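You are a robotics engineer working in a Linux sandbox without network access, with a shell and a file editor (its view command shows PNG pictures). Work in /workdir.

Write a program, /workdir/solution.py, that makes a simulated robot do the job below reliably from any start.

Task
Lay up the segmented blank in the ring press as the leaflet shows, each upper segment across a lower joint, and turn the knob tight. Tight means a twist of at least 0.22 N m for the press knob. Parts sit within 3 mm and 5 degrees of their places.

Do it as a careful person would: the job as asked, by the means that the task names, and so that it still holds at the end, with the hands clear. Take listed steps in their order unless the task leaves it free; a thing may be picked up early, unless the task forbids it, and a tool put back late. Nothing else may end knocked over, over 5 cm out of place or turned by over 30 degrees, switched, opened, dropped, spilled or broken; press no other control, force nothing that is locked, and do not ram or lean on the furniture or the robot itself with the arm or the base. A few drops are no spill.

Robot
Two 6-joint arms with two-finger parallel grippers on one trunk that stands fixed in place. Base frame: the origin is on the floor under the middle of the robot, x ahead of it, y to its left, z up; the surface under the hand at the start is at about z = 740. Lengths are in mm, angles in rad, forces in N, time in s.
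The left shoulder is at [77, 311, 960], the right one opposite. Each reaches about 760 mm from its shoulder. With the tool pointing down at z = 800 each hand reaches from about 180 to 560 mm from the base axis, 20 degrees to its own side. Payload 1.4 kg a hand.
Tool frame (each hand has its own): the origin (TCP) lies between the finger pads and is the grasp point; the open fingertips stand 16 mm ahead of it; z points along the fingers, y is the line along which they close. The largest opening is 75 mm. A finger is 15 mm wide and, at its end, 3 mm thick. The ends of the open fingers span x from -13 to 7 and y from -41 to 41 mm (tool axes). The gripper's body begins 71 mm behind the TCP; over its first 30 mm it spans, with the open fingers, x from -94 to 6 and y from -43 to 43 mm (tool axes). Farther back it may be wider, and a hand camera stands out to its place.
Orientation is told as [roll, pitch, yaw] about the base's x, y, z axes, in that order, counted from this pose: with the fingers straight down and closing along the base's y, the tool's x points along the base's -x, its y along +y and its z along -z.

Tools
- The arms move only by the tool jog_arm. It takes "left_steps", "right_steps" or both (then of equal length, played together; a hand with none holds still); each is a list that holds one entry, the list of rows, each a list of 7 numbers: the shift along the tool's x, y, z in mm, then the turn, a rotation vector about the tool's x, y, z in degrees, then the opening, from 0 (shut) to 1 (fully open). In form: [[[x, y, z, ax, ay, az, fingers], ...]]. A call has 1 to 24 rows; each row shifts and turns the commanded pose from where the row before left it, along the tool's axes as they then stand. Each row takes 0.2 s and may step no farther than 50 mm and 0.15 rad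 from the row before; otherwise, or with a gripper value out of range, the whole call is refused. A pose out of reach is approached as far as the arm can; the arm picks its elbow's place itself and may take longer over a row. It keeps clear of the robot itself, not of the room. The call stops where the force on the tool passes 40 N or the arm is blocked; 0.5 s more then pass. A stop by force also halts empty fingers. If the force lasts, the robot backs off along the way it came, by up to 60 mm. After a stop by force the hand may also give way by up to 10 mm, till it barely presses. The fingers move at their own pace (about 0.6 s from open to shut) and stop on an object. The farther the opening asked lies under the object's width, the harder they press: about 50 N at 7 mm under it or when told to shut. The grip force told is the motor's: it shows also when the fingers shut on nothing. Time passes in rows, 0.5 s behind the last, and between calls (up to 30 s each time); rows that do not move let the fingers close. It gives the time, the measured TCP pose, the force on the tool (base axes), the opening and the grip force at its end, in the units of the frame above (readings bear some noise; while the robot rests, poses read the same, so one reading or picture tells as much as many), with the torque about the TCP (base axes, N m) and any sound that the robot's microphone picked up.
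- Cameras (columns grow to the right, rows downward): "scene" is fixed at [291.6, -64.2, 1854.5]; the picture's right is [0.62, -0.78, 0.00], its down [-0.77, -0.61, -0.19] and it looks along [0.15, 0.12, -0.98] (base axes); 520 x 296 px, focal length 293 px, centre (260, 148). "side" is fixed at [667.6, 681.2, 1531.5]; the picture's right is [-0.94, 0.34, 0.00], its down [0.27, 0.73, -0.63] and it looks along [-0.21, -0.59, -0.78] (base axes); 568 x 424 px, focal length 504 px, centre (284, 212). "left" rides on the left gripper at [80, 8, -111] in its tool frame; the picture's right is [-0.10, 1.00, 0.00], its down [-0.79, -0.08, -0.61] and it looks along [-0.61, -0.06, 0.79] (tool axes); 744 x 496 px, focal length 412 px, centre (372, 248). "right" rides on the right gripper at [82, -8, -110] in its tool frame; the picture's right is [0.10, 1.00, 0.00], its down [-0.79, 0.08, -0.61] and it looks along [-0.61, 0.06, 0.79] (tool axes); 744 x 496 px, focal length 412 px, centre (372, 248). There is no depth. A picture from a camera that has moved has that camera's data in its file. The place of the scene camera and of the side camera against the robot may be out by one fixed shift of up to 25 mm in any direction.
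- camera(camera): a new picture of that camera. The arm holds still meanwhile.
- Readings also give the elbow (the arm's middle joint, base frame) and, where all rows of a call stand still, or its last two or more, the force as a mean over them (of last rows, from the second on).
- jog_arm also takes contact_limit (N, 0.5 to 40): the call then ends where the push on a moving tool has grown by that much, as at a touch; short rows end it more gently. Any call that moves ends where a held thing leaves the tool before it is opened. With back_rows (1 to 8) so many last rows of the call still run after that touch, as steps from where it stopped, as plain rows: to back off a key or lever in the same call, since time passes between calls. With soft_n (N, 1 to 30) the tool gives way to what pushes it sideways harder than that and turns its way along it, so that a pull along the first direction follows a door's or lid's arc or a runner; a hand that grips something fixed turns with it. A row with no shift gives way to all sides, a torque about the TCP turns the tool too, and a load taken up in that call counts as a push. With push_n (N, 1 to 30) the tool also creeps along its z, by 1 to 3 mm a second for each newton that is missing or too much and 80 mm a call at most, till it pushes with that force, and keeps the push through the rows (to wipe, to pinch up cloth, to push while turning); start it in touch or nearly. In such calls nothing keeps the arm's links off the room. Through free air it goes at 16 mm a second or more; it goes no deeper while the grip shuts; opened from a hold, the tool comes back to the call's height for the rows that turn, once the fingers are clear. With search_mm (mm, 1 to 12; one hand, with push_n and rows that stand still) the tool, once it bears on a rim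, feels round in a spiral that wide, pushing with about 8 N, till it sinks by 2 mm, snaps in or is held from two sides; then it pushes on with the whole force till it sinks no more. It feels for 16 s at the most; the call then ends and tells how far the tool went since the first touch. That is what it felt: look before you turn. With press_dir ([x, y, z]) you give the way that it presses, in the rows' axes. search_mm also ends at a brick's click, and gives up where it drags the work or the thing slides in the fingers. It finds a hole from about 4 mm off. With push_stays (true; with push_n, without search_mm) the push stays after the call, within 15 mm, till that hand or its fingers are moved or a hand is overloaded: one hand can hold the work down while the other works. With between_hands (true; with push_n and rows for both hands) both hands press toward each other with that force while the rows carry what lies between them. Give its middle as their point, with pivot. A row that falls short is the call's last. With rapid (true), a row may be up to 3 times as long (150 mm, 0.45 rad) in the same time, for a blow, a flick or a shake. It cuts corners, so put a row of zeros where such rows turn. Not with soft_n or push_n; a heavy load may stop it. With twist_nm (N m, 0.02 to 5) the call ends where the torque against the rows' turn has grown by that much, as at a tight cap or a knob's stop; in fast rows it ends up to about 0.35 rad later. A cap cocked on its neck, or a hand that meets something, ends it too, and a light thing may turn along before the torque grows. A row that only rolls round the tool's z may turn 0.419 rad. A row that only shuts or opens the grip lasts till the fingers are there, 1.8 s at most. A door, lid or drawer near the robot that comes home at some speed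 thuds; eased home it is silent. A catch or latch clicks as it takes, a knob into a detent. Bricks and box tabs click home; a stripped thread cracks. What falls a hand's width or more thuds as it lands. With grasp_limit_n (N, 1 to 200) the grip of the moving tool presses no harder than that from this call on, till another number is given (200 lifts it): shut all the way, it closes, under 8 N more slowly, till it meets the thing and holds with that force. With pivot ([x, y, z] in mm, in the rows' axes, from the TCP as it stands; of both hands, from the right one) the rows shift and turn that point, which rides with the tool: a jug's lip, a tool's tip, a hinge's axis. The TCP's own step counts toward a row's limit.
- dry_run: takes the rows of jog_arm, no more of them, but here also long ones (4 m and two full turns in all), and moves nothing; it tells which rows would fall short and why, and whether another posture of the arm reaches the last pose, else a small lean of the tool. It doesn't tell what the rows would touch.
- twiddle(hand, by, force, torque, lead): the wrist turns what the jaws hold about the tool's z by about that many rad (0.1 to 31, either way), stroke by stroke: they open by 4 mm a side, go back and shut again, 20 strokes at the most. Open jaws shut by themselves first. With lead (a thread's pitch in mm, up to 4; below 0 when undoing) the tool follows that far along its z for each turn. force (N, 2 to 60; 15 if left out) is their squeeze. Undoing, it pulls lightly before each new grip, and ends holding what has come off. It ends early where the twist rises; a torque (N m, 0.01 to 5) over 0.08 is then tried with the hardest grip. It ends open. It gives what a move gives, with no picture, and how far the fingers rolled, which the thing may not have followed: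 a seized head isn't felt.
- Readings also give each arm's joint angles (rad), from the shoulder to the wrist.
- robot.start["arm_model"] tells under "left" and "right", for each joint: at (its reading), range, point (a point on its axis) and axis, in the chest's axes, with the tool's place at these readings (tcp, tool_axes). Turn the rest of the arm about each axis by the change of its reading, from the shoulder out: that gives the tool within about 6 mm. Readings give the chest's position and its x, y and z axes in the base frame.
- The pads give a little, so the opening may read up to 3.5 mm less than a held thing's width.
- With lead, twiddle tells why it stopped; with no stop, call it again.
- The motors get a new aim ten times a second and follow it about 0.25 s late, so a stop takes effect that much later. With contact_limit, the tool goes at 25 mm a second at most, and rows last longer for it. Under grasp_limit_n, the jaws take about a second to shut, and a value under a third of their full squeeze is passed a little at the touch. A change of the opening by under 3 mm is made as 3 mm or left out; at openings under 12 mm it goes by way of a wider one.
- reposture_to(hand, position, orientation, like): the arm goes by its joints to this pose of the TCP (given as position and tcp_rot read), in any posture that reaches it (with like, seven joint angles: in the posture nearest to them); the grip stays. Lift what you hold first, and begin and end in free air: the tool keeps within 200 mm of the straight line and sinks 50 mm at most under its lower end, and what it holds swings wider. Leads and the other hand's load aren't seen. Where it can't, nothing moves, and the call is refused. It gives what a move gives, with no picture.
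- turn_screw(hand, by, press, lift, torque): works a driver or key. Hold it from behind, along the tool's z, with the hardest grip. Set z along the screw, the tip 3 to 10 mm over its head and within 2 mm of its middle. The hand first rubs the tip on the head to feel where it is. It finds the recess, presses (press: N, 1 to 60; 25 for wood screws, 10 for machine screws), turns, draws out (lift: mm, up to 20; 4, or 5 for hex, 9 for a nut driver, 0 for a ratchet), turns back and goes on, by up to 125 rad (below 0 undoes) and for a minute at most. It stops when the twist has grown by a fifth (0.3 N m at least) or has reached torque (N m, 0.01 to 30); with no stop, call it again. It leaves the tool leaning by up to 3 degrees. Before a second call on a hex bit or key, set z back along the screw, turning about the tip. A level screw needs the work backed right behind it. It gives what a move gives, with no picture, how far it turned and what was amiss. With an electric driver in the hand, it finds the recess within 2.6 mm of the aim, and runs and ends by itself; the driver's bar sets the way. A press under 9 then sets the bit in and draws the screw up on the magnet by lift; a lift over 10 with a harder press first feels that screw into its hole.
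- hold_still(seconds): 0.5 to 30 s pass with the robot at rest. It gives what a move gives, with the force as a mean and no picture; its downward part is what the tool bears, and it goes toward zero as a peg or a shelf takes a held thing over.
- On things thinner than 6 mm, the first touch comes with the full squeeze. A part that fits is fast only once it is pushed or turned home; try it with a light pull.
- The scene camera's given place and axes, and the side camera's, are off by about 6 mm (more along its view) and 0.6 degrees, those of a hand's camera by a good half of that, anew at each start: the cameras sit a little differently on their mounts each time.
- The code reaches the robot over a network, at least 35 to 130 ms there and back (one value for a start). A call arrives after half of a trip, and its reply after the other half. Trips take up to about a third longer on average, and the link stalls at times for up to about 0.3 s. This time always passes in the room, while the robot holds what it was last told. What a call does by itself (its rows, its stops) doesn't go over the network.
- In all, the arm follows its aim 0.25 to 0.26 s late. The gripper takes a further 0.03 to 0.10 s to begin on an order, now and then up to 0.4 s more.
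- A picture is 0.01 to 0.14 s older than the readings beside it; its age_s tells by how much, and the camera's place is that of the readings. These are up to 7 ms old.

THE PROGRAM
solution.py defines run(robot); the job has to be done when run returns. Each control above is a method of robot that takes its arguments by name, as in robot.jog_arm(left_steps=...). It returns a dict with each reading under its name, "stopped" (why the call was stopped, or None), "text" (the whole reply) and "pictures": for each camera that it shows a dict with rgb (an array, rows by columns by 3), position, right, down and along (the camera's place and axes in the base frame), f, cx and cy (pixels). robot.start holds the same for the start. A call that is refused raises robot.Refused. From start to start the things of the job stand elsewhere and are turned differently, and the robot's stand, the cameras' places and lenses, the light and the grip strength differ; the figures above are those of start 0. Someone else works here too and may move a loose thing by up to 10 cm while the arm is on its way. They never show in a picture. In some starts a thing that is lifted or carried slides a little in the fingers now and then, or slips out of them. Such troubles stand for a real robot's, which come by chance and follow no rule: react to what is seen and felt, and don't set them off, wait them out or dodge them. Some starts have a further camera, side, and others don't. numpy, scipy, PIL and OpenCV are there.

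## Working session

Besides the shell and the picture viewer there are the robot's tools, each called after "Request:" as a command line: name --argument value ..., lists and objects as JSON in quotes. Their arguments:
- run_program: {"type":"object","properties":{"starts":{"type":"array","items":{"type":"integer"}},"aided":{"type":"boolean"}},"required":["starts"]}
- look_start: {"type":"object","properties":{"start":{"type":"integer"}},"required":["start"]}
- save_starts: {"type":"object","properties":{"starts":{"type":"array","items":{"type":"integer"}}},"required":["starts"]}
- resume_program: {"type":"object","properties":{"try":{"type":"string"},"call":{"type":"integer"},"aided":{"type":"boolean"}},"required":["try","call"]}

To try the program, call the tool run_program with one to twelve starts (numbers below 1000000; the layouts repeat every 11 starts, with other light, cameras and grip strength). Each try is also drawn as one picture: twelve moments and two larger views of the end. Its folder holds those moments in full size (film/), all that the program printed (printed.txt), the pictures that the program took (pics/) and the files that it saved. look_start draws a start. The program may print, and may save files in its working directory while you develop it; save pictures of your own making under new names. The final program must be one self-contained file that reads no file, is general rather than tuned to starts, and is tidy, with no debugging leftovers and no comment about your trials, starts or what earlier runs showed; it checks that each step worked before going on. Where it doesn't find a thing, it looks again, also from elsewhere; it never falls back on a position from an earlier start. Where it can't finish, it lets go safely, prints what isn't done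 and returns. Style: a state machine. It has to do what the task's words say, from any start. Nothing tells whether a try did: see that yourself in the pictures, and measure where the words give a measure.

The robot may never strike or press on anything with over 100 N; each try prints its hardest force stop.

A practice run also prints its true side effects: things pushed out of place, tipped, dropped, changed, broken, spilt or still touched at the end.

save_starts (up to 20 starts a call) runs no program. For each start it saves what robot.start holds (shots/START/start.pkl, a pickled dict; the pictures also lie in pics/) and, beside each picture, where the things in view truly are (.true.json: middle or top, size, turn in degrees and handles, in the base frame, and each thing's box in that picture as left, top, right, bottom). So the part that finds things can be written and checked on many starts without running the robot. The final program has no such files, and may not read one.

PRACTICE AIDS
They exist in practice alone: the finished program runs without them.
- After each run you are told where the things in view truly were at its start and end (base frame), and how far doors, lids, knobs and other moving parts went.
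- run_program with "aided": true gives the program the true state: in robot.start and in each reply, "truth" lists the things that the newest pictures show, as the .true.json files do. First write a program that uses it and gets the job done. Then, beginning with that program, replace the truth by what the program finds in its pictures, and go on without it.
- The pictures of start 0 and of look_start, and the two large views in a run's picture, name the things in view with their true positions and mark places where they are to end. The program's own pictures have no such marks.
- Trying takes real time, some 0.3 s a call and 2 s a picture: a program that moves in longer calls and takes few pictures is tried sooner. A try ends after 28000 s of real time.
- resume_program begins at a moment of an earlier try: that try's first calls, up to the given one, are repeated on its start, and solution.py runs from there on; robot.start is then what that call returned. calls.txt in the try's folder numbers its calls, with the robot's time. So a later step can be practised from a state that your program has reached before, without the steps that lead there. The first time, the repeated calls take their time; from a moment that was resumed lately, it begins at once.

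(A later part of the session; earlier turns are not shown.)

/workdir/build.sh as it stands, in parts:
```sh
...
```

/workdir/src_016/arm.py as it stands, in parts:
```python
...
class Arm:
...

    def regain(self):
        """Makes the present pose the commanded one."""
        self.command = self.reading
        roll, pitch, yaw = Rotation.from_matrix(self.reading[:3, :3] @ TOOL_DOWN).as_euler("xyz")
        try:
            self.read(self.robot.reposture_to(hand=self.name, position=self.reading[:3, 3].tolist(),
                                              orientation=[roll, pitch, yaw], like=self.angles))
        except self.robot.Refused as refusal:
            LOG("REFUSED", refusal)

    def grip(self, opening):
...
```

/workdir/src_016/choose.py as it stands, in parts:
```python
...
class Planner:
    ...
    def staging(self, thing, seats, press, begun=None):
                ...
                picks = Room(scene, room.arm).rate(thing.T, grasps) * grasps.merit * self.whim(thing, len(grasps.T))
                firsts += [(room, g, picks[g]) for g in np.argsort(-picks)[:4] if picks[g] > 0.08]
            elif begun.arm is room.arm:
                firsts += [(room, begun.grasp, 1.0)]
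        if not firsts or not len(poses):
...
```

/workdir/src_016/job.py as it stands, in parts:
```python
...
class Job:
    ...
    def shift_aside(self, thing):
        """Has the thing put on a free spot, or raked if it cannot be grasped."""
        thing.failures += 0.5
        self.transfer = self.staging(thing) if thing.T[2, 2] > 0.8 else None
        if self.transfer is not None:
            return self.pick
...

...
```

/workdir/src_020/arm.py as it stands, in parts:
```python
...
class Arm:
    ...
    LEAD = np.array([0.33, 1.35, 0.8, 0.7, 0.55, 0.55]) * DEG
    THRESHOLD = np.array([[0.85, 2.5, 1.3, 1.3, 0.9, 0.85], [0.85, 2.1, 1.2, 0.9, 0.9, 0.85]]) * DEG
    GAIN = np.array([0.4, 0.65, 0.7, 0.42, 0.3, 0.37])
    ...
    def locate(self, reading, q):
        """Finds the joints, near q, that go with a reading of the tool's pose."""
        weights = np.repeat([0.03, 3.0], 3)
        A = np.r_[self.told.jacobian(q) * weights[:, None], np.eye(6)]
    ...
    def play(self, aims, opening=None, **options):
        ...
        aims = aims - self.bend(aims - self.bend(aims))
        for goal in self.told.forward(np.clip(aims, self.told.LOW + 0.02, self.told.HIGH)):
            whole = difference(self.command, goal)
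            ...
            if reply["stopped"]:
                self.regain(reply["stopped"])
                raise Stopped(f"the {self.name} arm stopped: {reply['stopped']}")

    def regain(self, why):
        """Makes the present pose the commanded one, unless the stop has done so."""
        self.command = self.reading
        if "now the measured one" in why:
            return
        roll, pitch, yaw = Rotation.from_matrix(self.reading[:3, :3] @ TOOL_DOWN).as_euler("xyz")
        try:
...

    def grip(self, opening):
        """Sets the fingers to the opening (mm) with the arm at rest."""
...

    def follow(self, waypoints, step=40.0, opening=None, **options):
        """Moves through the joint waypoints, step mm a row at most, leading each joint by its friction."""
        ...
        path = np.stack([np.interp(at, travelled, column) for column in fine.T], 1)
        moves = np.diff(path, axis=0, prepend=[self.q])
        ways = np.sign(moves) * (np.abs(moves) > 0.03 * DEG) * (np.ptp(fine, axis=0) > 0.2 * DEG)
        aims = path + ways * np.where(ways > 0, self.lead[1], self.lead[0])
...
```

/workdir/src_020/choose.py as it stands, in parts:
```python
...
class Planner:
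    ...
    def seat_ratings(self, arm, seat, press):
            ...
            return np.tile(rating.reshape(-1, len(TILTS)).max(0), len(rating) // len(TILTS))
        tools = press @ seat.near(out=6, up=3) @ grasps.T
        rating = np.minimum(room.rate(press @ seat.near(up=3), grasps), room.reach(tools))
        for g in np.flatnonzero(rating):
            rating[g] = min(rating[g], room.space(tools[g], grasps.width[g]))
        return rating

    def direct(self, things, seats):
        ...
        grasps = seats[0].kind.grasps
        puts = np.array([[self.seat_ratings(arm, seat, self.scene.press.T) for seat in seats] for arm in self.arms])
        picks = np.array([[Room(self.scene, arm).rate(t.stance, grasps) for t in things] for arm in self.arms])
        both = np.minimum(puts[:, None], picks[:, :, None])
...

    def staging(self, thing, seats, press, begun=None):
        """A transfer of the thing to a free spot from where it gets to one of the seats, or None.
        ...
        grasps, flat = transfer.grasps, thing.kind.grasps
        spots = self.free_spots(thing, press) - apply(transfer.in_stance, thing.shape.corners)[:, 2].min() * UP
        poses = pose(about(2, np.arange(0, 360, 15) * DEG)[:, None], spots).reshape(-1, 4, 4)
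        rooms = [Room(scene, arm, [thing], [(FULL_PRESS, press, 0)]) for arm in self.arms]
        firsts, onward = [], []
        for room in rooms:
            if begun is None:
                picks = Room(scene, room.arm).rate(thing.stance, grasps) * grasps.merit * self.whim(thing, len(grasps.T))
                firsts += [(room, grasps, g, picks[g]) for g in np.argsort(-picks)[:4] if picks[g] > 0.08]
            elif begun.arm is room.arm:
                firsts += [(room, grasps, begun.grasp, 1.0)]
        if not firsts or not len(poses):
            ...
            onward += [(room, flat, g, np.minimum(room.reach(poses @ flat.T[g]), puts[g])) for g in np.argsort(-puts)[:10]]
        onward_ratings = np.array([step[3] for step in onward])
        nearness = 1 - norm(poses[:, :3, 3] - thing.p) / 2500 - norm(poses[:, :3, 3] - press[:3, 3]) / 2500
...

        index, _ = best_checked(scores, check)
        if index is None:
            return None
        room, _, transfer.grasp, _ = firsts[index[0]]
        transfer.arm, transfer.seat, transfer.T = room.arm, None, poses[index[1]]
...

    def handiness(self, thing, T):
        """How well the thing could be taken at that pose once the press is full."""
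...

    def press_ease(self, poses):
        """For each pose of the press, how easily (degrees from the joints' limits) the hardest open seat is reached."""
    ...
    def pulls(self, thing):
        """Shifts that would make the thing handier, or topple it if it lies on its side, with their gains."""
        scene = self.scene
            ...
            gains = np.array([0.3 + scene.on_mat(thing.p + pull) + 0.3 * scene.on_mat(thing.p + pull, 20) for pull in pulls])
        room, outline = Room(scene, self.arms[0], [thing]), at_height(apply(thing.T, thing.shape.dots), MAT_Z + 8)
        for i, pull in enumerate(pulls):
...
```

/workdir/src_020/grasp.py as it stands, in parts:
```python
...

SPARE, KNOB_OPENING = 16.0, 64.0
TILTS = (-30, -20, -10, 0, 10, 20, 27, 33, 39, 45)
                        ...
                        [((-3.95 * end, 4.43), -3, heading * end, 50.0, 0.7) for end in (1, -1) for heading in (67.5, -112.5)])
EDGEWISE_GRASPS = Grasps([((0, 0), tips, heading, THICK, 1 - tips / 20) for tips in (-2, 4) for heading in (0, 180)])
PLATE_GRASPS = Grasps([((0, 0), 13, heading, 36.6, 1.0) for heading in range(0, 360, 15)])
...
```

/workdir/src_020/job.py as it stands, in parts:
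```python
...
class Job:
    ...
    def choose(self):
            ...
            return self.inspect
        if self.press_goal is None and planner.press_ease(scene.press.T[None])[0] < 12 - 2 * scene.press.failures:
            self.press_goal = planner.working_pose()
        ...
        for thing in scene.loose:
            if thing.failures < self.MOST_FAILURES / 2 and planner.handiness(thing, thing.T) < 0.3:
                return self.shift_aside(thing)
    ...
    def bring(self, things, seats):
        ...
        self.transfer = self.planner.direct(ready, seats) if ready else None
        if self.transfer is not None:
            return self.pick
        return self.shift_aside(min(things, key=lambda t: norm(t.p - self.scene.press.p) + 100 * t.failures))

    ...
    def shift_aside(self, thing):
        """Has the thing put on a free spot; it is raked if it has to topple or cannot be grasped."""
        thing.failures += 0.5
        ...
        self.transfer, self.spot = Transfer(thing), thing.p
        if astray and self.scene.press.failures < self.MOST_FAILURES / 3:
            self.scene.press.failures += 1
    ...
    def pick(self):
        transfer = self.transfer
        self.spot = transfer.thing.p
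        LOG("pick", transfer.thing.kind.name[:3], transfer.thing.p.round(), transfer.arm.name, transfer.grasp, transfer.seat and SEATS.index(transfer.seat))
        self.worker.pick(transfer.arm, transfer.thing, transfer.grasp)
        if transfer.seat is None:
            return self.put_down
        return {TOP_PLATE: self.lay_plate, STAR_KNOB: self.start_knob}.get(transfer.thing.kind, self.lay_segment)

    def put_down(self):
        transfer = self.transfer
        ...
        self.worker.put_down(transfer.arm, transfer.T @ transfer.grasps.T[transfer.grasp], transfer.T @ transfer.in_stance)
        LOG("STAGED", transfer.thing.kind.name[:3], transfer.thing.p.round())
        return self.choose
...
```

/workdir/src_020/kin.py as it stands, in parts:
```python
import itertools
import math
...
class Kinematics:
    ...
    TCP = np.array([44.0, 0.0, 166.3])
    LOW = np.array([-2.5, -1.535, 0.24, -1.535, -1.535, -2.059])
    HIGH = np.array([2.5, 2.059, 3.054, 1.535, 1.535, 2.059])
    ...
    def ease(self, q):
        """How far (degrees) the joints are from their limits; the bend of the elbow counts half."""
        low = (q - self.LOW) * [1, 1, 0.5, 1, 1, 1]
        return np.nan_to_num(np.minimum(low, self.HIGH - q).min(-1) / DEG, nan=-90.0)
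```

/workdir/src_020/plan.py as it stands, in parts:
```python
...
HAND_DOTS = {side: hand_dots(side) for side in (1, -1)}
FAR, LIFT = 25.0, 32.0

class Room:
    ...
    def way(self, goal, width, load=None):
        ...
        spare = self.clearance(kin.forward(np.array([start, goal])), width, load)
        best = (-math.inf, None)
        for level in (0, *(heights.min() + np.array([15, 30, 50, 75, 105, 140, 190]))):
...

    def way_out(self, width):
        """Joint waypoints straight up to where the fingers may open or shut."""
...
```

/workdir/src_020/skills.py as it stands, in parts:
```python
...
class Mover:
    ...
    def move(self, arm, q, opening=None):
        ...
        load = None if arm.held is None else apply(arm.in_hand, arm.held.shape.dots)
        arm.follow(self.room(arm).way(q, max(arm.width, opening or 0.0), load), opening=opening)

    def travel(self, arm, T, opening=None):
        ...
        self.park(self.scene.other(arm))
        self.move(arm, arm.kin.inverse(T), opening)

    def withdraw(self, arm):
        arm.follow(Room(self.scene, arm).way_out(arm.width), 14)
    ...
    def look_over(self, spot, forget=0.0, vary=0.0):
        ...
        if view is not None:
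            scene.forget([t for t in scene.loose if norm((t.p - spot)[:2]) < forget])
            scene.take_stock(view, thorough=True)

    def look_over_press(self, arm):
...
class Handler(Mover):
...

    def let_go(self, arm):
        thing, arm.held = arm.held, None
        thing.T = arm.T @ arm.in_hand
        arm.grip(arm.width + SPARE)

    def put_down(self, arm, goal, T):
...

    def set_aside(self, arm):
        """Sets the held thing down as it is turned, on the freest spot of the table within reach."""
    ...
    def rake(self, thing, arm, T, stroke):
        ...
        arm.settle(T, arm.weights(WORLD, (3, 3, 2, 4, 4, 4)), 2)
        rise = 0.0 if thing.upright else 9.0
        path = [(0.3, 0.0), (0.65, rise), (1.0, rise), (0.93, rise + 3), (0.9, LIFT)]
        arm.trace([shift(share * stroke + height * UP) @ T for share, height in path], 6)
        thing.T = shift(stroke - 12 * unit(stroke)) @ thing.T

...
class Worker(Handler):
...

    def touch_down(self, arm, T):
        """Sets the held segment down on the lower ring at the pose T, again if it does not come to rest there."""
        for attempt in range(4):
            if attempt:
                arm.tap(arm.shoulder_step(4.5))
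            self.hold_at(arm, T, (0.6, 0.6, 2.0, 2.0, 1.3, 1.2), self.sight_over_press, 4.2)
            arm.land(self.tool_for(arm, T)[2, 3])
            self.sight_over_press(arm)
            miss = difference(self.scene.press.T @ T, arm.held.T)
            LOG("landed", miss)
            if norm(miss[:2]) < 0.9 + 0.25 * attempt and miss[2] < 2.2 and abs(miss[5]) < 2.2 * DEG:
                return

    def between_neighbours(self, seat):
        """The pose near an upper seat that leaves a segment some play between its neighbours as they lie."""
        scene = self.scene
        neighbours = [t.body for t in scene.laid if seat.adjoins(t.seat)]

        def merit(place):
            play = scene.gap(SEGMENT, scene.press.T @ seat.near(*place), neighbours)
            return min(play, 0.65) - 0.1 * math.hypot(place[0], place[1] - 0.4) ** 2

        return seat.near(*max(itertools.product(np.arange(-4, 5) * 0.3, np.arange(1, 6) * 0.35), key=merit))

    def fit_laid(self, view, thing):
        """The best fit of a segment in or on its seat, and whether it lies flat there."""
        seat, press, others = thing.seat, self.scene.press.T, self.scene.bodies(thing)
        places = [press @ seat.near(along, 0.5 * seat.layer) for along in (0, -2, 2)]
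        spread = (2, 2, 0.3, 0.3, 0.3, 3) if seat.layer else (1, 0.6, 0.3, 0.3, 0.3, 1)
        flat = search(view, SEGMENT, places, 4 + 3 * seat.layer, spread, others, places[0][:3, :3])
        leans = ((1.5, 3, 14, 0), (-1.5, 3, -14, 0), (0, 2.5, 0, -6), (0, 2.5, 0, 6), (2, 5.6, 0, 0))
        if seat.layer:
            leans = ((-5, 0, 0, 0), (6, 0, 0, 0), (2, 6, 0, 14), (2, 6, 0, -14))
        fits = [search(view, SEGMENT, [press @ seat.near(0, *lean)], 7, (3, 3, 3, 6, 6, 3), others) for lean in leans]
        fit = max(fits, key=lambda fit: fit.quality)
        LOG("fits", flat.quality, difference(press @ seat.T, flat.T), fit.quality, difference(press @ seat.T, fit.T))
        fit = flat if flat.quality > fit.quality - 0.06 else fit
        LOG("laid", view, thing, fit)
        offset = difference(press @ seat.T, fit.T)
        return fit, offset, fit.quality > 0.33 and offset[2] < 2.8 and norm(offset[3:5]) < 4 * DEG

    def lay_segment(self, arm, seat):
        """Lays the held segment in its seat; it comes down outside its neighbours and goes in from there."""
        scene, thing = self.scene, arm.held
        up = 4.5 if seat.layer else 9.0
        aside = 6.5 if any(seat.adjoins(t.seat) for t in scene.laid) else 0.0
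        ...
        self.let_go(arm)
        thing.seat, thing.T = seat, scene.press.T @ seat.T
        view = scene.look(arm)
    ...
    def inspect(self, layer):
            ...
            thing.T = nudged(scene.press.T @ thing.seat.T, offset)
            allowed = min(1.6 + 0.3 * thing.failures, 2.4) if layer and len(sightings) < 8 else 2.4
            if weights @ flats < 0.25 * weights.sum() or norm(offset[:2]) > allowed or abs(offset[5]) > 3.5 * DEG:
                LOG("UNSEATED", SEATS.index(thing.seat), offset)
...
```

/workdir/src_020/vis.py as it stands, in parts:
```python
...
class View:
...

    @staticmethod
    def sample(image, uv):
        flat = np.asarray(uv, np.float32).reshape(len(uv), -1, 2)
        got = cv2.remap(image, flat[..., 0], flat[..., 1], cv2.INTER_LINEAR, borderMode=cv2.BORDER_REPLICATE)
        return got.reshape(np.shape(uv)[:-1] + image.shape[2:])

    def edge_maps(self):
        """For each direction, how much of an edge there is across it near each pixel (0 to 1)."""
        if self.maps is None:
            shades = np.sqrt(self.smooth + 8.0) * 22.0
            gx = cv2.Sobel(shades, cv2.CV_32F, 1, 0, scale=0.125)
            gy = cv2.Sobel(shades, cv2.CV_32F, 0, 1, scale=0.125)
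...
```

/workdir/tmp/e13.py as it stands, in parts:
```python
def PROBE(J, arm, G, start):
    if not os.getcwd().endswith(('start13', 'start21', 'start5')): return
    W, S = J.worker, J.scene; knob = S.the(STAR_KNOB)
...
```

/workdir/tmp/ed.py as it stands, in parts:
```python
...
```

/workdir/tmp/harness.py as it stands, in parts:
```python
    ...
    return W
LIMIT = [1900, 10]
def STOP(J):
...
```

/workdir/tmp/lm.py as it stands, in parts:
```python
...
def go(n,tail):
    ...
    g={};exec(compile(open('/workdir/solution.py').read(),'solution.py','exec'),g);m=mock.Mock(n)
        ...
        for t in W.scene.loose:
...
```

```bash
cd /workdir/tmp && cat > p21.py <<'EOF'
from ed import *
# ---- kin / arm
sub('kin','LOW = np.array([-2.5, -1.535, 0.24, -1.535, -1.535, -2.059])','LOW = np.array([-2.5, -1.535, 0.33, -1.535, -1.535, -2.059])')
sub('kin','''        """How far (degrees) the joints are from their limits; the bend of the elbow counts half."""
        low = (q - self.LOW) * [1, 1, 0.5, 1, 1, 1]''','''        """How far (degrees) the joints are from their limits; the bend of the elbow counts about half."""
        low = (q - self.LOW) * [1, 1, 0.56, 1, 1, 1]''')
between('arm','    THRESHOLD =','    SUBSETS','''    THRESHOLD = np.array([[0.88, 2.55, 1.4, 1.05, 1.1, 0.87], [0.85, 2.12, 0.95, 0.95, 1.1, 0.87]]) * DEG
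    GAIN = np.array([0.62, 0.62, 0.7, 0.52, 0.48, 0.52])
    SCATTER = np.array([0.1, 0.2, 0.24, 0.17, 0.09, 0.09]) * DEG
''')
sub('arm','np.repeat([0.03, 3.0], 3)','np.repeat([0.009, 1.5], 3)')
sub('arm','np.clip(aims, self.told.LOW + 0.02, self.told.HIGH)','np.clip(aims, self.told.LOW, self.told.HIGH)')
sub('arm','''                self.regain(reply["stopped"])
''','''                self.command = self.reading
                if "now the measured one" not in reply["stopped"]:
                    self.regain()
''')
between('arm','    def regain','    def grip','''    def regain(self):
        """Makes the present pose the commanded one; the robot changes its command at stops and at its limits."""
        reading = self.reading
        angles = Rotation.from_matrix(reading[:3, :3] @ TOOL_DOWN).as_euler("xyz")
        with contextlib.suppress(self.robot.Refused):
            self.read(self.robot.reposture_to(hand=self.name, position=reading[:3, 3].tolist(),
                                              orientation=angles.tolist(), like=self.angles))
            self.command = reading

''')
sub('kin','import itertools','import contextlib\nimport itertools')
between('arm','    def follow','        moves = np.diff(path','''    def paced(self, knots, step):
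        """Joints for the rows of a move through the knots that starts and ends gently, step mm a row at most."""
        fine = np.concatenate([np.linspace(a, b, 8, endpoint=False) for a, b in zip(knots, knots[1:])] + [knots[-1:]])
        T = self.kin.forward(fine)
        lengths = np.maximum(norm(np.diff(T[:, :3, 3], axis=0)), 330 * np.abs(np.diff(fine, axis=0)).max(1))
        travelled = np.r_[0, np.cumsum(lengths + 1e-6)]
        n = int(travelled[-1] / step + 2.5)
        pace = np.minimum(np.minimum(np.arange(n) + 1, n - np.arange(n)) * 0.4, 1.0)
        at = np.cumsum(pace) / pace.sum() * travelled[-1]
        return np.stack([np.interp(at, travelled, column) for column in fine.T], 1)

    def follow(self, waypoints, step=40.0, opening=None, corners=False, **options):
        """Moves through the joint waypoints, slowly if they are corners, leading each joint by its friction."""
        knots = np.array([self.q, *waypoints])
        legs = [leg for leg in zip(knots, knots[1:]) if corners and np.abs(leg[1] - leg[0]).max() > 0.3 * DEG]
        path = np.concatenate([self.paced(np.array(leg), step) for leg in legs or [knots]])
''')
sub('arm','np.ptp(fine, axis=0)','np.ptp(knots, axis=0)')
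# ---- plan
sub('plan','FAR, LIFT = 25.0, 32.0','FAR, LIFT = 28.0, 32.0')
between('plan','        best = (-math.inf, None)','    def way_out','''        best = (-math.inf,)
        for level in (0, *(heights.min() + np.array([15, 30, 50, 75, 105, 140, 190]))):
            lifts = np.maximum(level - heights, 0)
            knots = np.array([start, self.raised(start, lifts[0]), self.raised(goal, lifts[1]), goal])
            counts = (4, int(np.abs(knots[2] - knots[1]).max() / (1.5 * DEG)) + 2, 4)
            T = kin.forward(np.concatenate([np.linspace(a, b, k) for a, b, k in zip(knots, knots[1:], counts)]))
            away, clearance = norm(T[:, None, :3, 3] - T[[0, -1], :3, 3]), self.clearance(T, width, load)
            needed = np.minimum((spare - 1.5 + 0.1 * away).min(1), 12.0)
            wanted = np.minimum((spare - 1.5 + 0.5 * away).min(1), 20.0)
            safety, comfort = (clearance - needed).min(), (clearance - wanted)[4:-4].min()
            best = max(best, (2 * min(safety, 0) + min(comfort, 0), safety, knots[1:]), key=lambda entry: entry[0])
            if best[0] >= 0:
                break
        if best[1] < -6:
            raise Trouble(f"no free way for the {self.arm.name} arm")
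        return best[2]

''')
# ---- skills
sub('skills','load), opening=opening)','load), opening=opening, corners=True)')
sub('skills','''        self.move(arm, arm.kin.inverse(T), opening)
''','''        self.move(arm, arm.kin.inverse(T), opening)
        arm.regain()
''')
sub('skills','''    def let_go(self, arm):
        thing, arm.held = arm.held, None
        thing.T = arm.T @ arm.in_hand
        arm.grip(arm.width + SPARE)
''','''    def let_go(self, arm, spare=SPARE):
        thing, arm.held = arm.held, None
        thing.T = arm.T @ arm.in_hand
        arm.grip(arm.width + spare)
''')
sub('skills','''    def set_aside(self, arm):''','''    def tip_over(self, arm, goal, way):
        """Stands the held segment on an edge, leaning to its flat side, and draws the fingers the given way from under it."""
        scene, thing = self.scene, arm.held
        self.travel(arm, lifted(goal, LIFT))
        self.sight_held(arm, scene.look(arm))
        goal = lifted(goal, -min(scene.hover(thing.shape, goal @ arm.in_hand), 3.0))
        arm.line(lifted(goal, 2), 8)
        arm.land(goal[2, 3] - 0.5, 3)
        LOG("tipping", scene.hover(thing.shape, arm.T @ arm.in_hand), tilt_of(arm.T @ arm.in_hand) / DEG)
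        self.let_go(arm, TIPPING_SPARE)
        arm.line(shift(30 * way) @ arm.T, 6)
        self.withdraw(arm)

    def set_aside(self, arm):''')
sub('skills','''        rise = 0.0 if thing.upright else 9.0
        path = [(0.3, 0.0), (0.65, rise), (1.0, rise), (0.93, rise + 3), (0.9, LIFT)]
        arm.trace([shift(share * stroke + height * UP) @ T for share, height in path], 6)
''','''        path = [(0.3, 0.0), (0.65, 0.0), (1.0, 0.0), (0.93, 3.0), (0.9, LIFT)]
        arm.trace([shift(share * stroke + height * UP) @ T for share, height in path], 6)
        arm.regain()
''')
between('skills','    def touch_down','    def between_neighbours','''    def touch_down(self, arm, T):
        """Sets the held segment down on the lower ring near the pose T, again if it is off along the ring."""
        for attempt in range(3):
            if attempt:
                arm.line(lifted(arm.T, 7), 5)
            self.hold_at(arm, T, (0.6, 1.5, 2.0, 2.0, 1.5, 1.8), self.sight_over_press, 5.5)
            arm.land(self.tool_for(arm, T)[2, 3])
            self.sight_over_press(arm)
            miss = difference(self.scene.press.T @ T, arm.held.T)
            LOG("landed", miss)
            if abs(miss[0]) < 1.0 + 0.4 * attempt and abs(miss[1]) < 3.0 and miss[2] < 2.4:
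                return

    def draw_in(self, arm, T):
        """Closes the fingers lightly once more on the segment they have let go, which draws it in to the pose T."""
        scene = self.scene
        for left in range(4, -1, -1):
            goal = lifted(self.tool_for(arm, T), 1.5)
            weights = arm.weights((scene.press.T @ T)[:3, :3], (2.0, 0.5, 2.5, 2.5, 4.0, 1.1))
            LOG("draw in", (weights @ arm.twist(arm.T, goal)).round(1).tolist())
            if np.abs(weights @ arm.twist(arm.T, goal)).max() < 1.15 or not left:
                break
            arm.settle(goal, weights)
            self.refit(scene.look(arm), scene.press, 6)
        arm.grip(WIDE - 1.0)
        LOG("width", arm.width)
        arm.grip(WIDE + SPARE - 2)

''')
between('skills','    def between_neighbours','    def fit_laid','''    def between_neighbours(self, seat):
        """How far along the ring and outwards from an upper seat a segment has some play between its neighbours."""
        scene = self.scene
        neighbours = [t.body for t in scene.laid if seat.adjoins(t.seat)]

        def merit(place):
            play = scene.gap(SEGMENT, scene.press.T @ seat.near(*place), neighbours)
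            return min(play, 0.8) - 0.1 * math.hypot(place[0], place[1] - 0.6) ** 2

        return max(itertools.product(np.arange(-3, 4) * 0.3, np.arange(2, 6) * 0.3), key=merit)

''')
sub('skills','offset[2] < 2.8 and norm(offset[3:5]) < 4 * DEG','offset[2] < 3.6 and norm(offset[3:5]) < 7.5 * DEG')
sub('skills','up = 4.5 if seat.layer else 9.0','up = 5.5 if seat.layer else 9.0')
between('skills','''        if seat.layer:
            self.touch_down''','''        thing.seat, thing.T = seat, scene.press.T @ seat.T''','''        if seat.layer:
            along, out = self.between_neighbours(seat)
            self.touch_down(arm, seat.near(along, 5.0 if aside else out))
            miss = difference(scene.press.T @ seat.near(along, out), thing.T)
            self.let_go(arm)
            if abs(miss[1]) > 0.8 or abs(miss[5]) > 1.6 * DEG:
                self.draw_in(arm, seat.near(along, out))
        else:
            self.hold_at(arm, seat.near(up=up), (0.8, 0.65, 2.0, 2.5, 1.5, 1.3), self.sight_over_press)
            LOG("rel", difference(scene.press.T @ seat.T, thing.T))
            self.let_go(arm)
''')
sub('skills','''            allowed = min(1.6 + 0.3 * thing.failures, 2.4) if layer and len(sightings) < 8 else 2.4
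''','''            allowed = min(2.1 + 0.2 * thing.failures, 2.5) if layer and len(sightings) < 8 else 2.5
''')
# ---- grasp
sub('grasp','SPARE, KNOB_OPENING = 16.0, 64.0','SPARE, TIPPING_SPARE, KNOB_OPENING = 16.0, 8.0, 64.0')
sub('grasp','THICK, 1 - tips / 20) for tips in (-2, 4)','THICK, 0.8 + tips / 20) for tips in (1, 4)')
# ---- choose
sub('choose','''        tools = press @ seat.near(out=6, up=3) @ grasps.T
        rating = np.minimum(room.rate(press @ seat.near(up=3), grasps), room.reach(tools))
        for g in np.flatnonzero(rating):
            rating[g] = min(rating[g], room.space(tools[g], grasps.width[g]))
        return rating
''','''        tools = press @ np.array([seat.near(out=out, up=3) for out in (6, 0)])[:, None] @ grasps.T
        rating = np.minimum(room.rate(press @ seat.near(up=3), grasps), room.reach(tools[0]))
        rating[(grasps.width != WIDE) & bool(seat.layer)] = 0.0
        for g in np.flatnonzero(rating):
            rating[g] = min(rating[g], *(room.space(T, grasps.width[g]) for T in tools[:1 + seat.layer, g]))
        return rating

    def ways_to_lay(self, seats, press):
        """The ratings by arm, seat and grasp; for the upper ring, which needs a fine hand, only the better ones count."""
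        ratings = np.array([[self.seat_ratings(arm, seat, press) for seat in seats] for arm in self.arms])
        return ratings * (ratings >= 0.72 * ratings.max((0, 2), keepdims=True)) if seats[0].layer == 1 else ratings
''')
sub('choose','''        puts = np.array([[self.seat_ratings(arm, seat, self.scene.press.T) for seat in seats] for arm in self.arms])
''','''        puts = self.ways_to_lay(seats, self.scene.press.T)
''')
sub('choose','''        spots = self.free_spots(thing, press) - apply(transfer.in_stance, thing.shape.corners)[:, 2].min() * UP
        poses = pose(about(2, np.arange(0, 360, 15) * DEG)[:, None], spots).reshape(-1, 4, 4)
''','''        places = pose(about(2, np.arange(0, 360, 15) * DEG)[:, None], self.free_spots(thing, press)).reshape(-1, 4, 4)
        manners = [self.put_manner(transfer, way) for way in ((0, 1, -1) if grasps is EDGEWISE_GRASPS else (0,))]
        poses, rests = (np.concatenate([places @ manner[i] for manner in manners]) for i in (0, 1))
''')
sub('choose','''        for room in rooms:
            puts = np.max([self.seat_ratings(room.arm, seat, press) for seat in seats], 0) * flat.merit
            onward += [(room, flat, g, np.minimum(room.reach(poses @ flat.T[g]), puts[g])) for g in np.argsort(-puts)[:10]]
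''','''        for room, puts in zip(rooms, self.ways_to_lay(seats, press).max(1) * flat.merit):
            onward += [(room, g, np.minimum(room.reach(rests @ flat.T[g]), puts[g])) for g in np.argsort(-puts)[:10]]
''')
between('choose','        onward_ratings = np.array','        index, _ = best_checked(scores, check)','''        onward_ratings = np.array([step[2] for step in onward]) * (rests[:, 2, 2] > 0.8)
        nearness = 1 - norm(poses[:, :3, 3] - thing.p) / 2500 - norm(poses[:, :3, 3] - press[:3, 3]) / 2500
        scores = np.array([room.reach(poses @ grasps.T[g]) * rating for room, g, rating in firsts]) * nearness
        scores *= (0.03 + 0.1 * (rests[:, 2, 2] > 0.8) + onward_ratings.max(0)) * self.whim(thing, len(poses))

        def check(i, n):
            room, g, _ = firsts[i]
            space = room.space(poses[n] @ grasps.T[g], grasps.width[g] + (SPARE if poses[n, 2, 2] > 0.8 else TIPPING_SPARE - 2))
            room, g, ratings = onward[onward_ratings[:, n].argmax()]
            return min(space, room.space(rests[n] @ flat.T[g], flat.opening[g])) if ratings[n] and space else space

''')
sub('choose','firsts += [(room, grasps, g, picks[g])','firsts += [(room, g, picks[g])')
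sub('choose','firsts += [(room, grasps, begun.grasp, 1.0)]','firsts += [(room, begun.grasp, 1.0)]')
sub('choose','room, _, transfer.grasp, _ = firsts[index[0]]','room, transfer.grasp, _ = firsts[index[0]]')
sub('choose','''    def staging(self, thing, seats''','''    @staticmethod
    def put_manner(transfer, way):
        """The stance in which a thing is put on the ground, level or rolled either way, and its pose once it is let go."""
        def grounded(T, own):
            return lifted(T, -apply(T @ own, transfer.thing.shape.corners)[:, 2].min())

        rest = pose(about(0, way * 90 * DEG)) @ transfer.in_stance
        rest = rest @ pose(about(1, math.pi * (rest[2, 2] < -0.8)))
        return grounded(pose(about(0, way * 57 * DEG)), transfer.in_stance), grounded(rest, np.eye(4))

    def staging(self, thing, seats''')
between('choose','    def handiness','    def press_ease','''    def handiness(self, thing, pull=(0, 0, 0)):
        """How well the thing, shifted by the pull, could be taken once the press is full."""
        grasps, best = thing.grasps, 0.0
        tools = shift(pull) @ thing.stance @ grasps.T
        for arm in self.arms:
            room = Room(self.scene, arm, [thing], [(FULL_PRESS, self.scene.press.T, 0)])
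            best = max(best, best_checked(room.reach(tools), lambda g: room.space(tools[g], grasps.opening[g]))[1])
        return best

''')
between('choose','''        """Shifts that would make the thing handier''','''        room, outline = Room(scene, self.arms[0]''','''        """Shifts that would make the thing handier, with their gains."""
        scene = self.scene
        pulls = np.concatenate([circle(length, 16, 0) for length in (30, 50, 75)])
        farness = np.min([norm((thing.p + pulls - arm.kin.base)[:, :2]) for arm in self.arms], 0)
        gains = np.array([self.handiness(thing, pull) for pull in pulls])
        gains += 0.4 * np.clip((farness.max() - farness) / 150, 0, 1) ** 2 + 0.02
        gains *= np.where(scene.on_mat(thing.p + pulls, 12) == scene.on_mat(thing.p), 1.0, 0.4)
''')
# ---- job
sub('job','''            if thing.failures < self.MOST_FAILURES / 2 and planner.handiness(thing, thing.T) < 0.3:''','''            if thing.failures < self.MOST_FAILURES / 2 and (not thing.upright or planner.handiness(thing) < 0.3):''')
sub('job','[0] < 12 - 2 * scene.press.failures','[0] < 15 - 2 * scene.press.failures')
between('job','''        """Has the thing put on a free spot;''','''        if self.transfer is not None:
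            return self.pick
        self.transfer, self.spot''','''        """Has the thing put on a free spot, or raked if it cannot be grasped."""
        thing.failures += 0.5
        self.transfer = self.staging(thing)
''')
sub('job','if astray and self.scene.press','if thing in self.scene.strays and self.scene.press')
between('job','''        transfer = self.transfer
        self.spot = transfer.T[:3, 3]''','        LOG("STAGED"','''        transfer = self.transfer
        self.spot, goal = transfer.T[:3, 3], transfer.T @ transfer.grasps.T[transfer.grasp]
        if transfer.T[2, 2] > 0.8:
            self.worker.put_down(transfer.arm, goal, transfer.T @ transfer.in_stance)
        else:
            self.worker.tip_over(transfer.arm, goal, transfer.T[:3, 2])
            self.worker.look_over(self.spot, 40)
            LOG("TIPPED", *[(t.p - self.spot, round(tilt_of(t.T) / DEG)) for t in self.scene.loose if norm(t.p - self.spot) < 60])
''')
EOF
python3 p21.py && cd .. && cat tmp/mock.py | head -70 && sed -n 1,60p tmp/q6.py
```

```text
import sys,pickle,runpy,os,numpy as np,math
sys.path.insert(0,'/workdir/src')
from kin import *
class Mock:
    class Refused(Exception): pass
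    def __init__(s,n):
        s.start=pickle.load(open(f'/workdir/shots/{n}/start.pkl','rb'));s.t=0;s.calls=0;s.pics=0
        s.K={'left':Kinematics(1),'right':Kinematics(-1)};s.T={};s.w={};s.q={};s.M={}
        for h in s.K:
            e=s.start[h+'_tcp_rot'];s.T[h]=pose(about(2,e[2])@about(1,e[1])@about(0,e[0])@TOOL_DOWN,s.start[h+'_position']);s.w[h]=75
            p=s.start['pictures'][h];s.M[h]=inv(s.T[h])@pose(np.c_[p['right'],p['down'],p['along']],p['position'])
    def reply(s):
        r=dict(stopped=None,text='',time=s.t,pictures={});s.calls+=1
        for h,k in s.K.items():
            q=k.inverse(s.T[h]);e=Rotation.from_matrix(s.T[h][:3,:3]@TOOL_DOWN).as_euler('xyz')
            r.update({h+'_position':list(s.T[h][:3,3]),h+'_tcp_rot':list(e),h+'_wrist_force':[0,0,0],h+'_moment':[0,0,0],h+'_grip_width':s.w[h],h+'_finger_force':0,
              h+'_joint angles':[-k.side*q[0],q[1],0,q[2],q[3],k.side*q[4]+math.pi/2,-k.side*q[5]]})
        return r
    def jog_arm(s,left_steps=None,right_steps=None,rapid=False,**kw):
        for h,st in (('left',left_steps),('right',right_steps)):
            if st is None: continue
            assert 1<=len(st[0])<=24;n=len(st[0]);f=3 if rapid else 1
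            for row in st[0]:
                assert np.linalg.norm(row[:3])<=50*f and np.radians(np.linalg.norm(row[3:6]))<=.15*f and 0<=row[6]<=1,row
                s.T[h]=s.T[h]@pose(rot(np.radians(row[3:6])),row[:3]);s.w[h]=row[6]*75
                q=s.K[h].inverse(s.T[h])
                if s.K[h].ease(q)<0: print('MOCK: out of range',h,s.T[h][:3,3],q)
        s.t+=.2*n+.6
        return s.reply()
    def reposture_to(s,hand,position,orientation,like=None):
        e=orientation;s.T[hand]=pose(about(2,e[2])@about(1,e[1])@about(0,e[0])@TOOL_DOWN,position);return s.reply()
    def hold_still(s,seconds): s.t+=seconds;return s.reply()
    def camera(s,camera):
        s.pics+=1;p=dict(s.start['pictures'][camera])
        if camera in s.M: C=s.T[camera]@s.M[camera];p.update(position=C[:3,3],right=C[:3,0],down=C[:3,1],along=C[:3,2])
        return dict(stopped=None,text='',pictures={camera:p})
if __name__=='__main__':
    os.makedirs('/tmp/mock',exist_ok=True);os.chdir('/tmp/mock')
    for n in sys.argv[1:]:
        m=Mock(int(n));runpy.run_path('/workdir/solution.py')['run'](m);print('mock',n,'t',m.t,'calls',m.calls,'pics',m.pics)
exec(open('/workdir/tmp/off.py').read())
for n in map(int,sys.argv[1:]):
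    S=survey(n);PL=Planner(S);t=time.time();goal=PL.working_pose();t1=time.time()-t
    print(n,'missing',[k.name for k in S.missing()],'ease now',PL.press_ease(S.press.T[None]),'goal',(goal[:2,3]-S.press.p[:2]).round(),round(yaw_of(goal)/DEG),PL.press_ease(goal[None]),'%.1fs'%t1,[nm(b) for b in PL.blockers(goal)],end=' ')
    for b in PL.blockers(goal):
        tr=PL.staging(b,[s for s in sum(LEAFLET,[]) if s.kind is b.kind],goal)
        if tr: b.T=tr.T
        else: print('NOSTAGE',nm(b),end=' ')
    r=PL.rod_grasp(goal);print(r and (r.arm.name,r.grasp));S.move_press(goal)
    for th in S.loose:
        h=PL.handiness(th,th.T)
        if h<.35:
            t=time.time();tr=PL.staging(th,[s for s in sum(LEAFLET,[]) if s.kind is th.kind],goal) if th.T[2,2]>.8 else None;d=None if tr else PL.drag(th)
            print('    ',nm(th),round(h,2),'stage' if tr else 'drag',(tr.arm.name,tr.grasp,tr.T[:2,3].round()) if tr else d and (d[0].name,d[2].round(),round(tilt_of(d[1])/DEG),d[0].ease(d[0].kin.inverse(d[1])).round()),'%.1fs'%(time.time()-t))
```

```bash
cd /workdir/tmp && cat > p22.py <<'EOF'
from ed import *
sub('skills','''            scene.forget([t for t in scene.loose if norm((t.p - spot)[:2]) < forget])
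            scene.take_stock(view, thorough=True)
''','''            stale = [t for t in scene.loose if norm((t.p - spot)[:2]) < forget]
            scene.forget(stale)
            scene.take_stock(view, thorough=True)
            for old, new in itertools.product(stale, scene.loose):
                if old.kind is new.kind and norm(old.p - new.p) < 45:
                    new.failures = max(new.failures, old.failures)
''')
EOF
python3 p22.py
python3 - <<'EOF'
s=open('/workdir/tmp/lm.py').read()
s=s.replace("g['find_mount']=","g['refine']=lambda v,s,T,*a,**k:Fit(T,.9,1.);g['find_mount']=")
s=s.replace("if np.linalg.norm(t.p-spot)<5 and t.T[2,2]<.8: t.T=g['pose'](np.eye(3),(*t.p[:2],760))","""if np.linalg.norm((t.p-spot)[:2])<30 and 0.5<abs(t.T[2,2])<.95:
                R=t.T[:3,:3]@g['about'](1,np.pi*(t.T[2,2]<0));t.T=g['pose'](g['about'](2,g['yaw_of'](R)),(*t.p[:2],760))""")
open('/workdir/tmp/lm.py','w').write(s)
EOF
cd /workdir && ./build.sh tmp/harness.py && (timeout 280 python3 tmp/lm.py 0 8 > /tmp/o0.txt 2>&1 & timeout 280 python3 tmp/lm.py 3 6 > /tmp/o1.txt 2>&1; wait); cat /tmp/o0.txt /tmp/o1.txt | cut -c1-200 | tail -30; for n in 0 3 8; do grep -E "pick|RAKE|TIPPED|STAGED|DRAWN|tipping" /tmp/mock/start$n/log.txt | cut -c1-110 | head -40 | sed 's/  */ /g' | tr '\n' ';'; echo; echo; done
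```

```text
mock 0 t 1048 calls 481 pics 189 cpu 21
mock 8 t 1137 calls 513 pics 193 cpu 19
mock 3 t 1023 calls 461 pics 187 cpu 18
mock 6 t 1073 calls 486 pics 189 cpu 18
[20 33s] state pick;[20 33s] pick wal [412. -32. 760.] right 15 None;[35 51s] STAGED wal [322. -18. 751.];[44 68s] DRAWN [0. 0. 0. 0. 0. 0.];[47 72s] RAKE pad [701. -88. 760.] 2 right [-45. -45.] 58;[56 91s] RAKE map [713. 44. 760.] 1 right [-22. 53.] 63;[66 114s] RAKE map [696. 85. 760.] 1 left [-76. -31.] 58;[75 133s] state pick;[75 133s] pick wal [378. 97. 754.] left 35 None;[89 155s] tipping -1.38 32.63;[95 167s] TIPPED (array([-1.3, 1.8, 3.7]), 0);[95 167s] STAGED wal [365. 123. 760.];[95 167s] state pick;[95 167s] pick wal [ 357. -279. 751.] left 9 1;[111 188s] state pick;[111 188s] pick wal [ 394. -153. 755.] left 6 2;[129 212s] state pick;[129 212s] pick wal [386. 318. 755.] left 6 3;[147 235s] state pick;[147 235s] pick wal [429. 246. 760.] left 11 4;[166 259s] state pick;[166 259s] pick wal [ 522. -162. 760.] right 16 8;[187 292s] state pick;[187 292s] pick wal [322. -18. 751.] right 16 7;[205 315s] state pick;[205 315s] pick wal [365. 123. 760.] right 6 5;[224 340s] state pick;[224 340s] pick wal [ 290. -354. 751.] right 12 None;[240 364s] STAGED wal [ 366. -214. 751.];[240 364s] state pick;[240 364s] pick wal [ 366. -214. 751.] right 16 6;[265 401s] state pick;[265 401s] pick map [523. 393. 759.] left 14 11;[287 432s] state pick;[287 432s] pick map [629. 364. 759.] left 19 12;[309 459s] state pick;[309 459s] pick map [693. 148. 759.] left 9 9;[329 482s] state pick;[329 482s] pick map [631. 58. 760.] left 28 None;[345 504s] STAGED map [454. 178. 760.];

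[20 34s] state pick;[20 34s] pick wal [419. 56. 760.] left 4 None;[36 57s] STAGED wal [322. 133. 751.];[45 73s] DRAWN [ 0. -0. 0. 0. 0. -0.];[48 77s] RAKE pad [698. 48. 760.] 0 left [-58. -58.] 58;[58 101s] state pick;[58 101s] pick pad [ 551. -279. 754.] right 25 None;[72 123s] tipping -1.56 33.42;[78 136s] TIPPED (array([-1.1, -0.7, -5.3]), 0);[78 136s] STAGED pad [453. -64. 760.];[78 136s] state pick;[78 136s] pick wal [423. 214. 760.] left 7 1;[95 160s] state pick;[95 160s] pick wal [348. 34. 752.] left 6 2;[113 183s] state pick;[113 183s] pick wal [ 453. -177. 760.] left 9 3;[132 209s] state pick;[132 209s] pick wal [ 432. -262. 758.] right 7 4;[152 238s] state pick;[152 238s] pick wal [382. 295. 751.] left 16 5;[172 267s] state pick;[172 267s] pick wal [354. 381. 751.] left 16 6;[190 292s] state pick;[190 292s] pick wal [296. 493. 751.] left 16 7;[210 319s] state pick;[210 319s] pick wal [322. 133. 751.] right 17 8;[238 365s] state pick;[238 365s] pick map [557. 316. 759.] left 15 11;[258 389s] state pick;[258 389s] pick map [654. 271. 759.] left 18 12;[278 413s] state pick;[278 413s] pick map [604. 396. 759.] left 56 None;[293 432s] STAGED map [564. 245. 760.];[293 432s] RAKE pad [702. 151. 761.] 0 left [-26. -26.] 52;[302 449s] state pick;[302 449s] pick map [564. 245. 760.] left 5 9;[322 469s] state pick;[322 469s] pick map [605. 518. 759.] left 37 None;[337 489s] STAGED map [542. 357. 760.];[337 489s] state pick;

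[20 32s] state pick;[20 32s] pick wal [434. 3. 760.] right 15 None;[35 51s] STAGED wal [344. -2. 751.];[44 68s] DRAWN [0. 0. 0. 0. 0. 0.];[47 72s] RAKE pad [ 737. -107. 760.] 23 right [-20. -48.] 52;[57 93s] RAKE pad [ 721. -144. 760.] 0 right [-76. 31.] 58;[66 113s] state pick;[66 113s] pick map [702. 101. 759.] left 29 None;[82 138s] STAGED map [499. 108. 760.];[82 138s] RAKE kno [533. 371. 743.] 34 left [-30. 12.] 20;[91 156s] state pick;[91 156s] pick wal [460. 382. 754.] left 34 None;[105 175s] tipping -1.58 33.34;[111 188s] TIPPED (array([-1.6, -0.1, -5.2]), 0);[111 188s] STAGED wal [474. 194. 760.];[111 188s] state pick;[111 188s] pick wal [ 531. -202. 760.] right 19 1;[129 213s] state pick;[129 213s] pick wal [344. -2. 751.] left 7 2;[150 247s] state pick;[150 247s] pick wal [ 396. -118. 751.] right 6 3;[171 280s] state pick;[171 280s] pick wal [345. 94. 752.] right 6 4;[191 307s] state pick;[191 307s] pick wal [ 298. -340. 750.] right 16 8;[211 337s] state pick;[211 337s] pick wal [ 467. -436. 760.] right 16 7;[230 363s] state pick;[230 363s] pick wal [474. 194. 760.] left 17 5;[250 392s] state pick;[250 392s] pick wal [348. 310. 751.] left 5 None;[267 421s] STAGED wal [366. 138. 751.];[267 421s] state pick;[267 421s] pick wal [366. 138. 751.] right 17 6;[296 471s] state pick;[296 471s] pick map [559. 213. 758.] left 7 10;[316 492s] state pick;[316 492s] pick map [622. 331. 759.] left 17 11;[338 519s] state pick;[338 519s] pick map [583. 120. 758.] left 9 9;
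```

```bash
cd /workdir && cat >> tmp/harness.py <<'EOF'
_tap = Arm.tap
def tap_logged(a, steps, learn=True):
    q, T = a.q, a.T; _tap(a, steps, learn)
    open('taps.txt', 'a').write(' '.join('%.3f' % x for x in [REC.n, a.side, learn, a.held is not None, *(q / DEG), *(steps / DEG), *((a.q - q) / DEG), *(a.T - T)[:3, 3]]) + '\n')
Arm.tap = tap_logged
EOF
sed -i "s/LIMIT = \[1900, 10\]/LIMIT = [2500, 12]/" tmp/harness.py && sed -i "s/('start13', 'start21', 'start5')/('start23', 'start24', 'start27')/" tmp/e13.py && ./build.sh tmp/harness.py tmp/e13.py && timeout 280 python3 tmp/lm.py 2 5 | tail -5
```

```text
mock 2 t 1077 calls 494 pics 193 cpu 19
mock 5 t 1033 calls 477 pics 185 cpu 19
```

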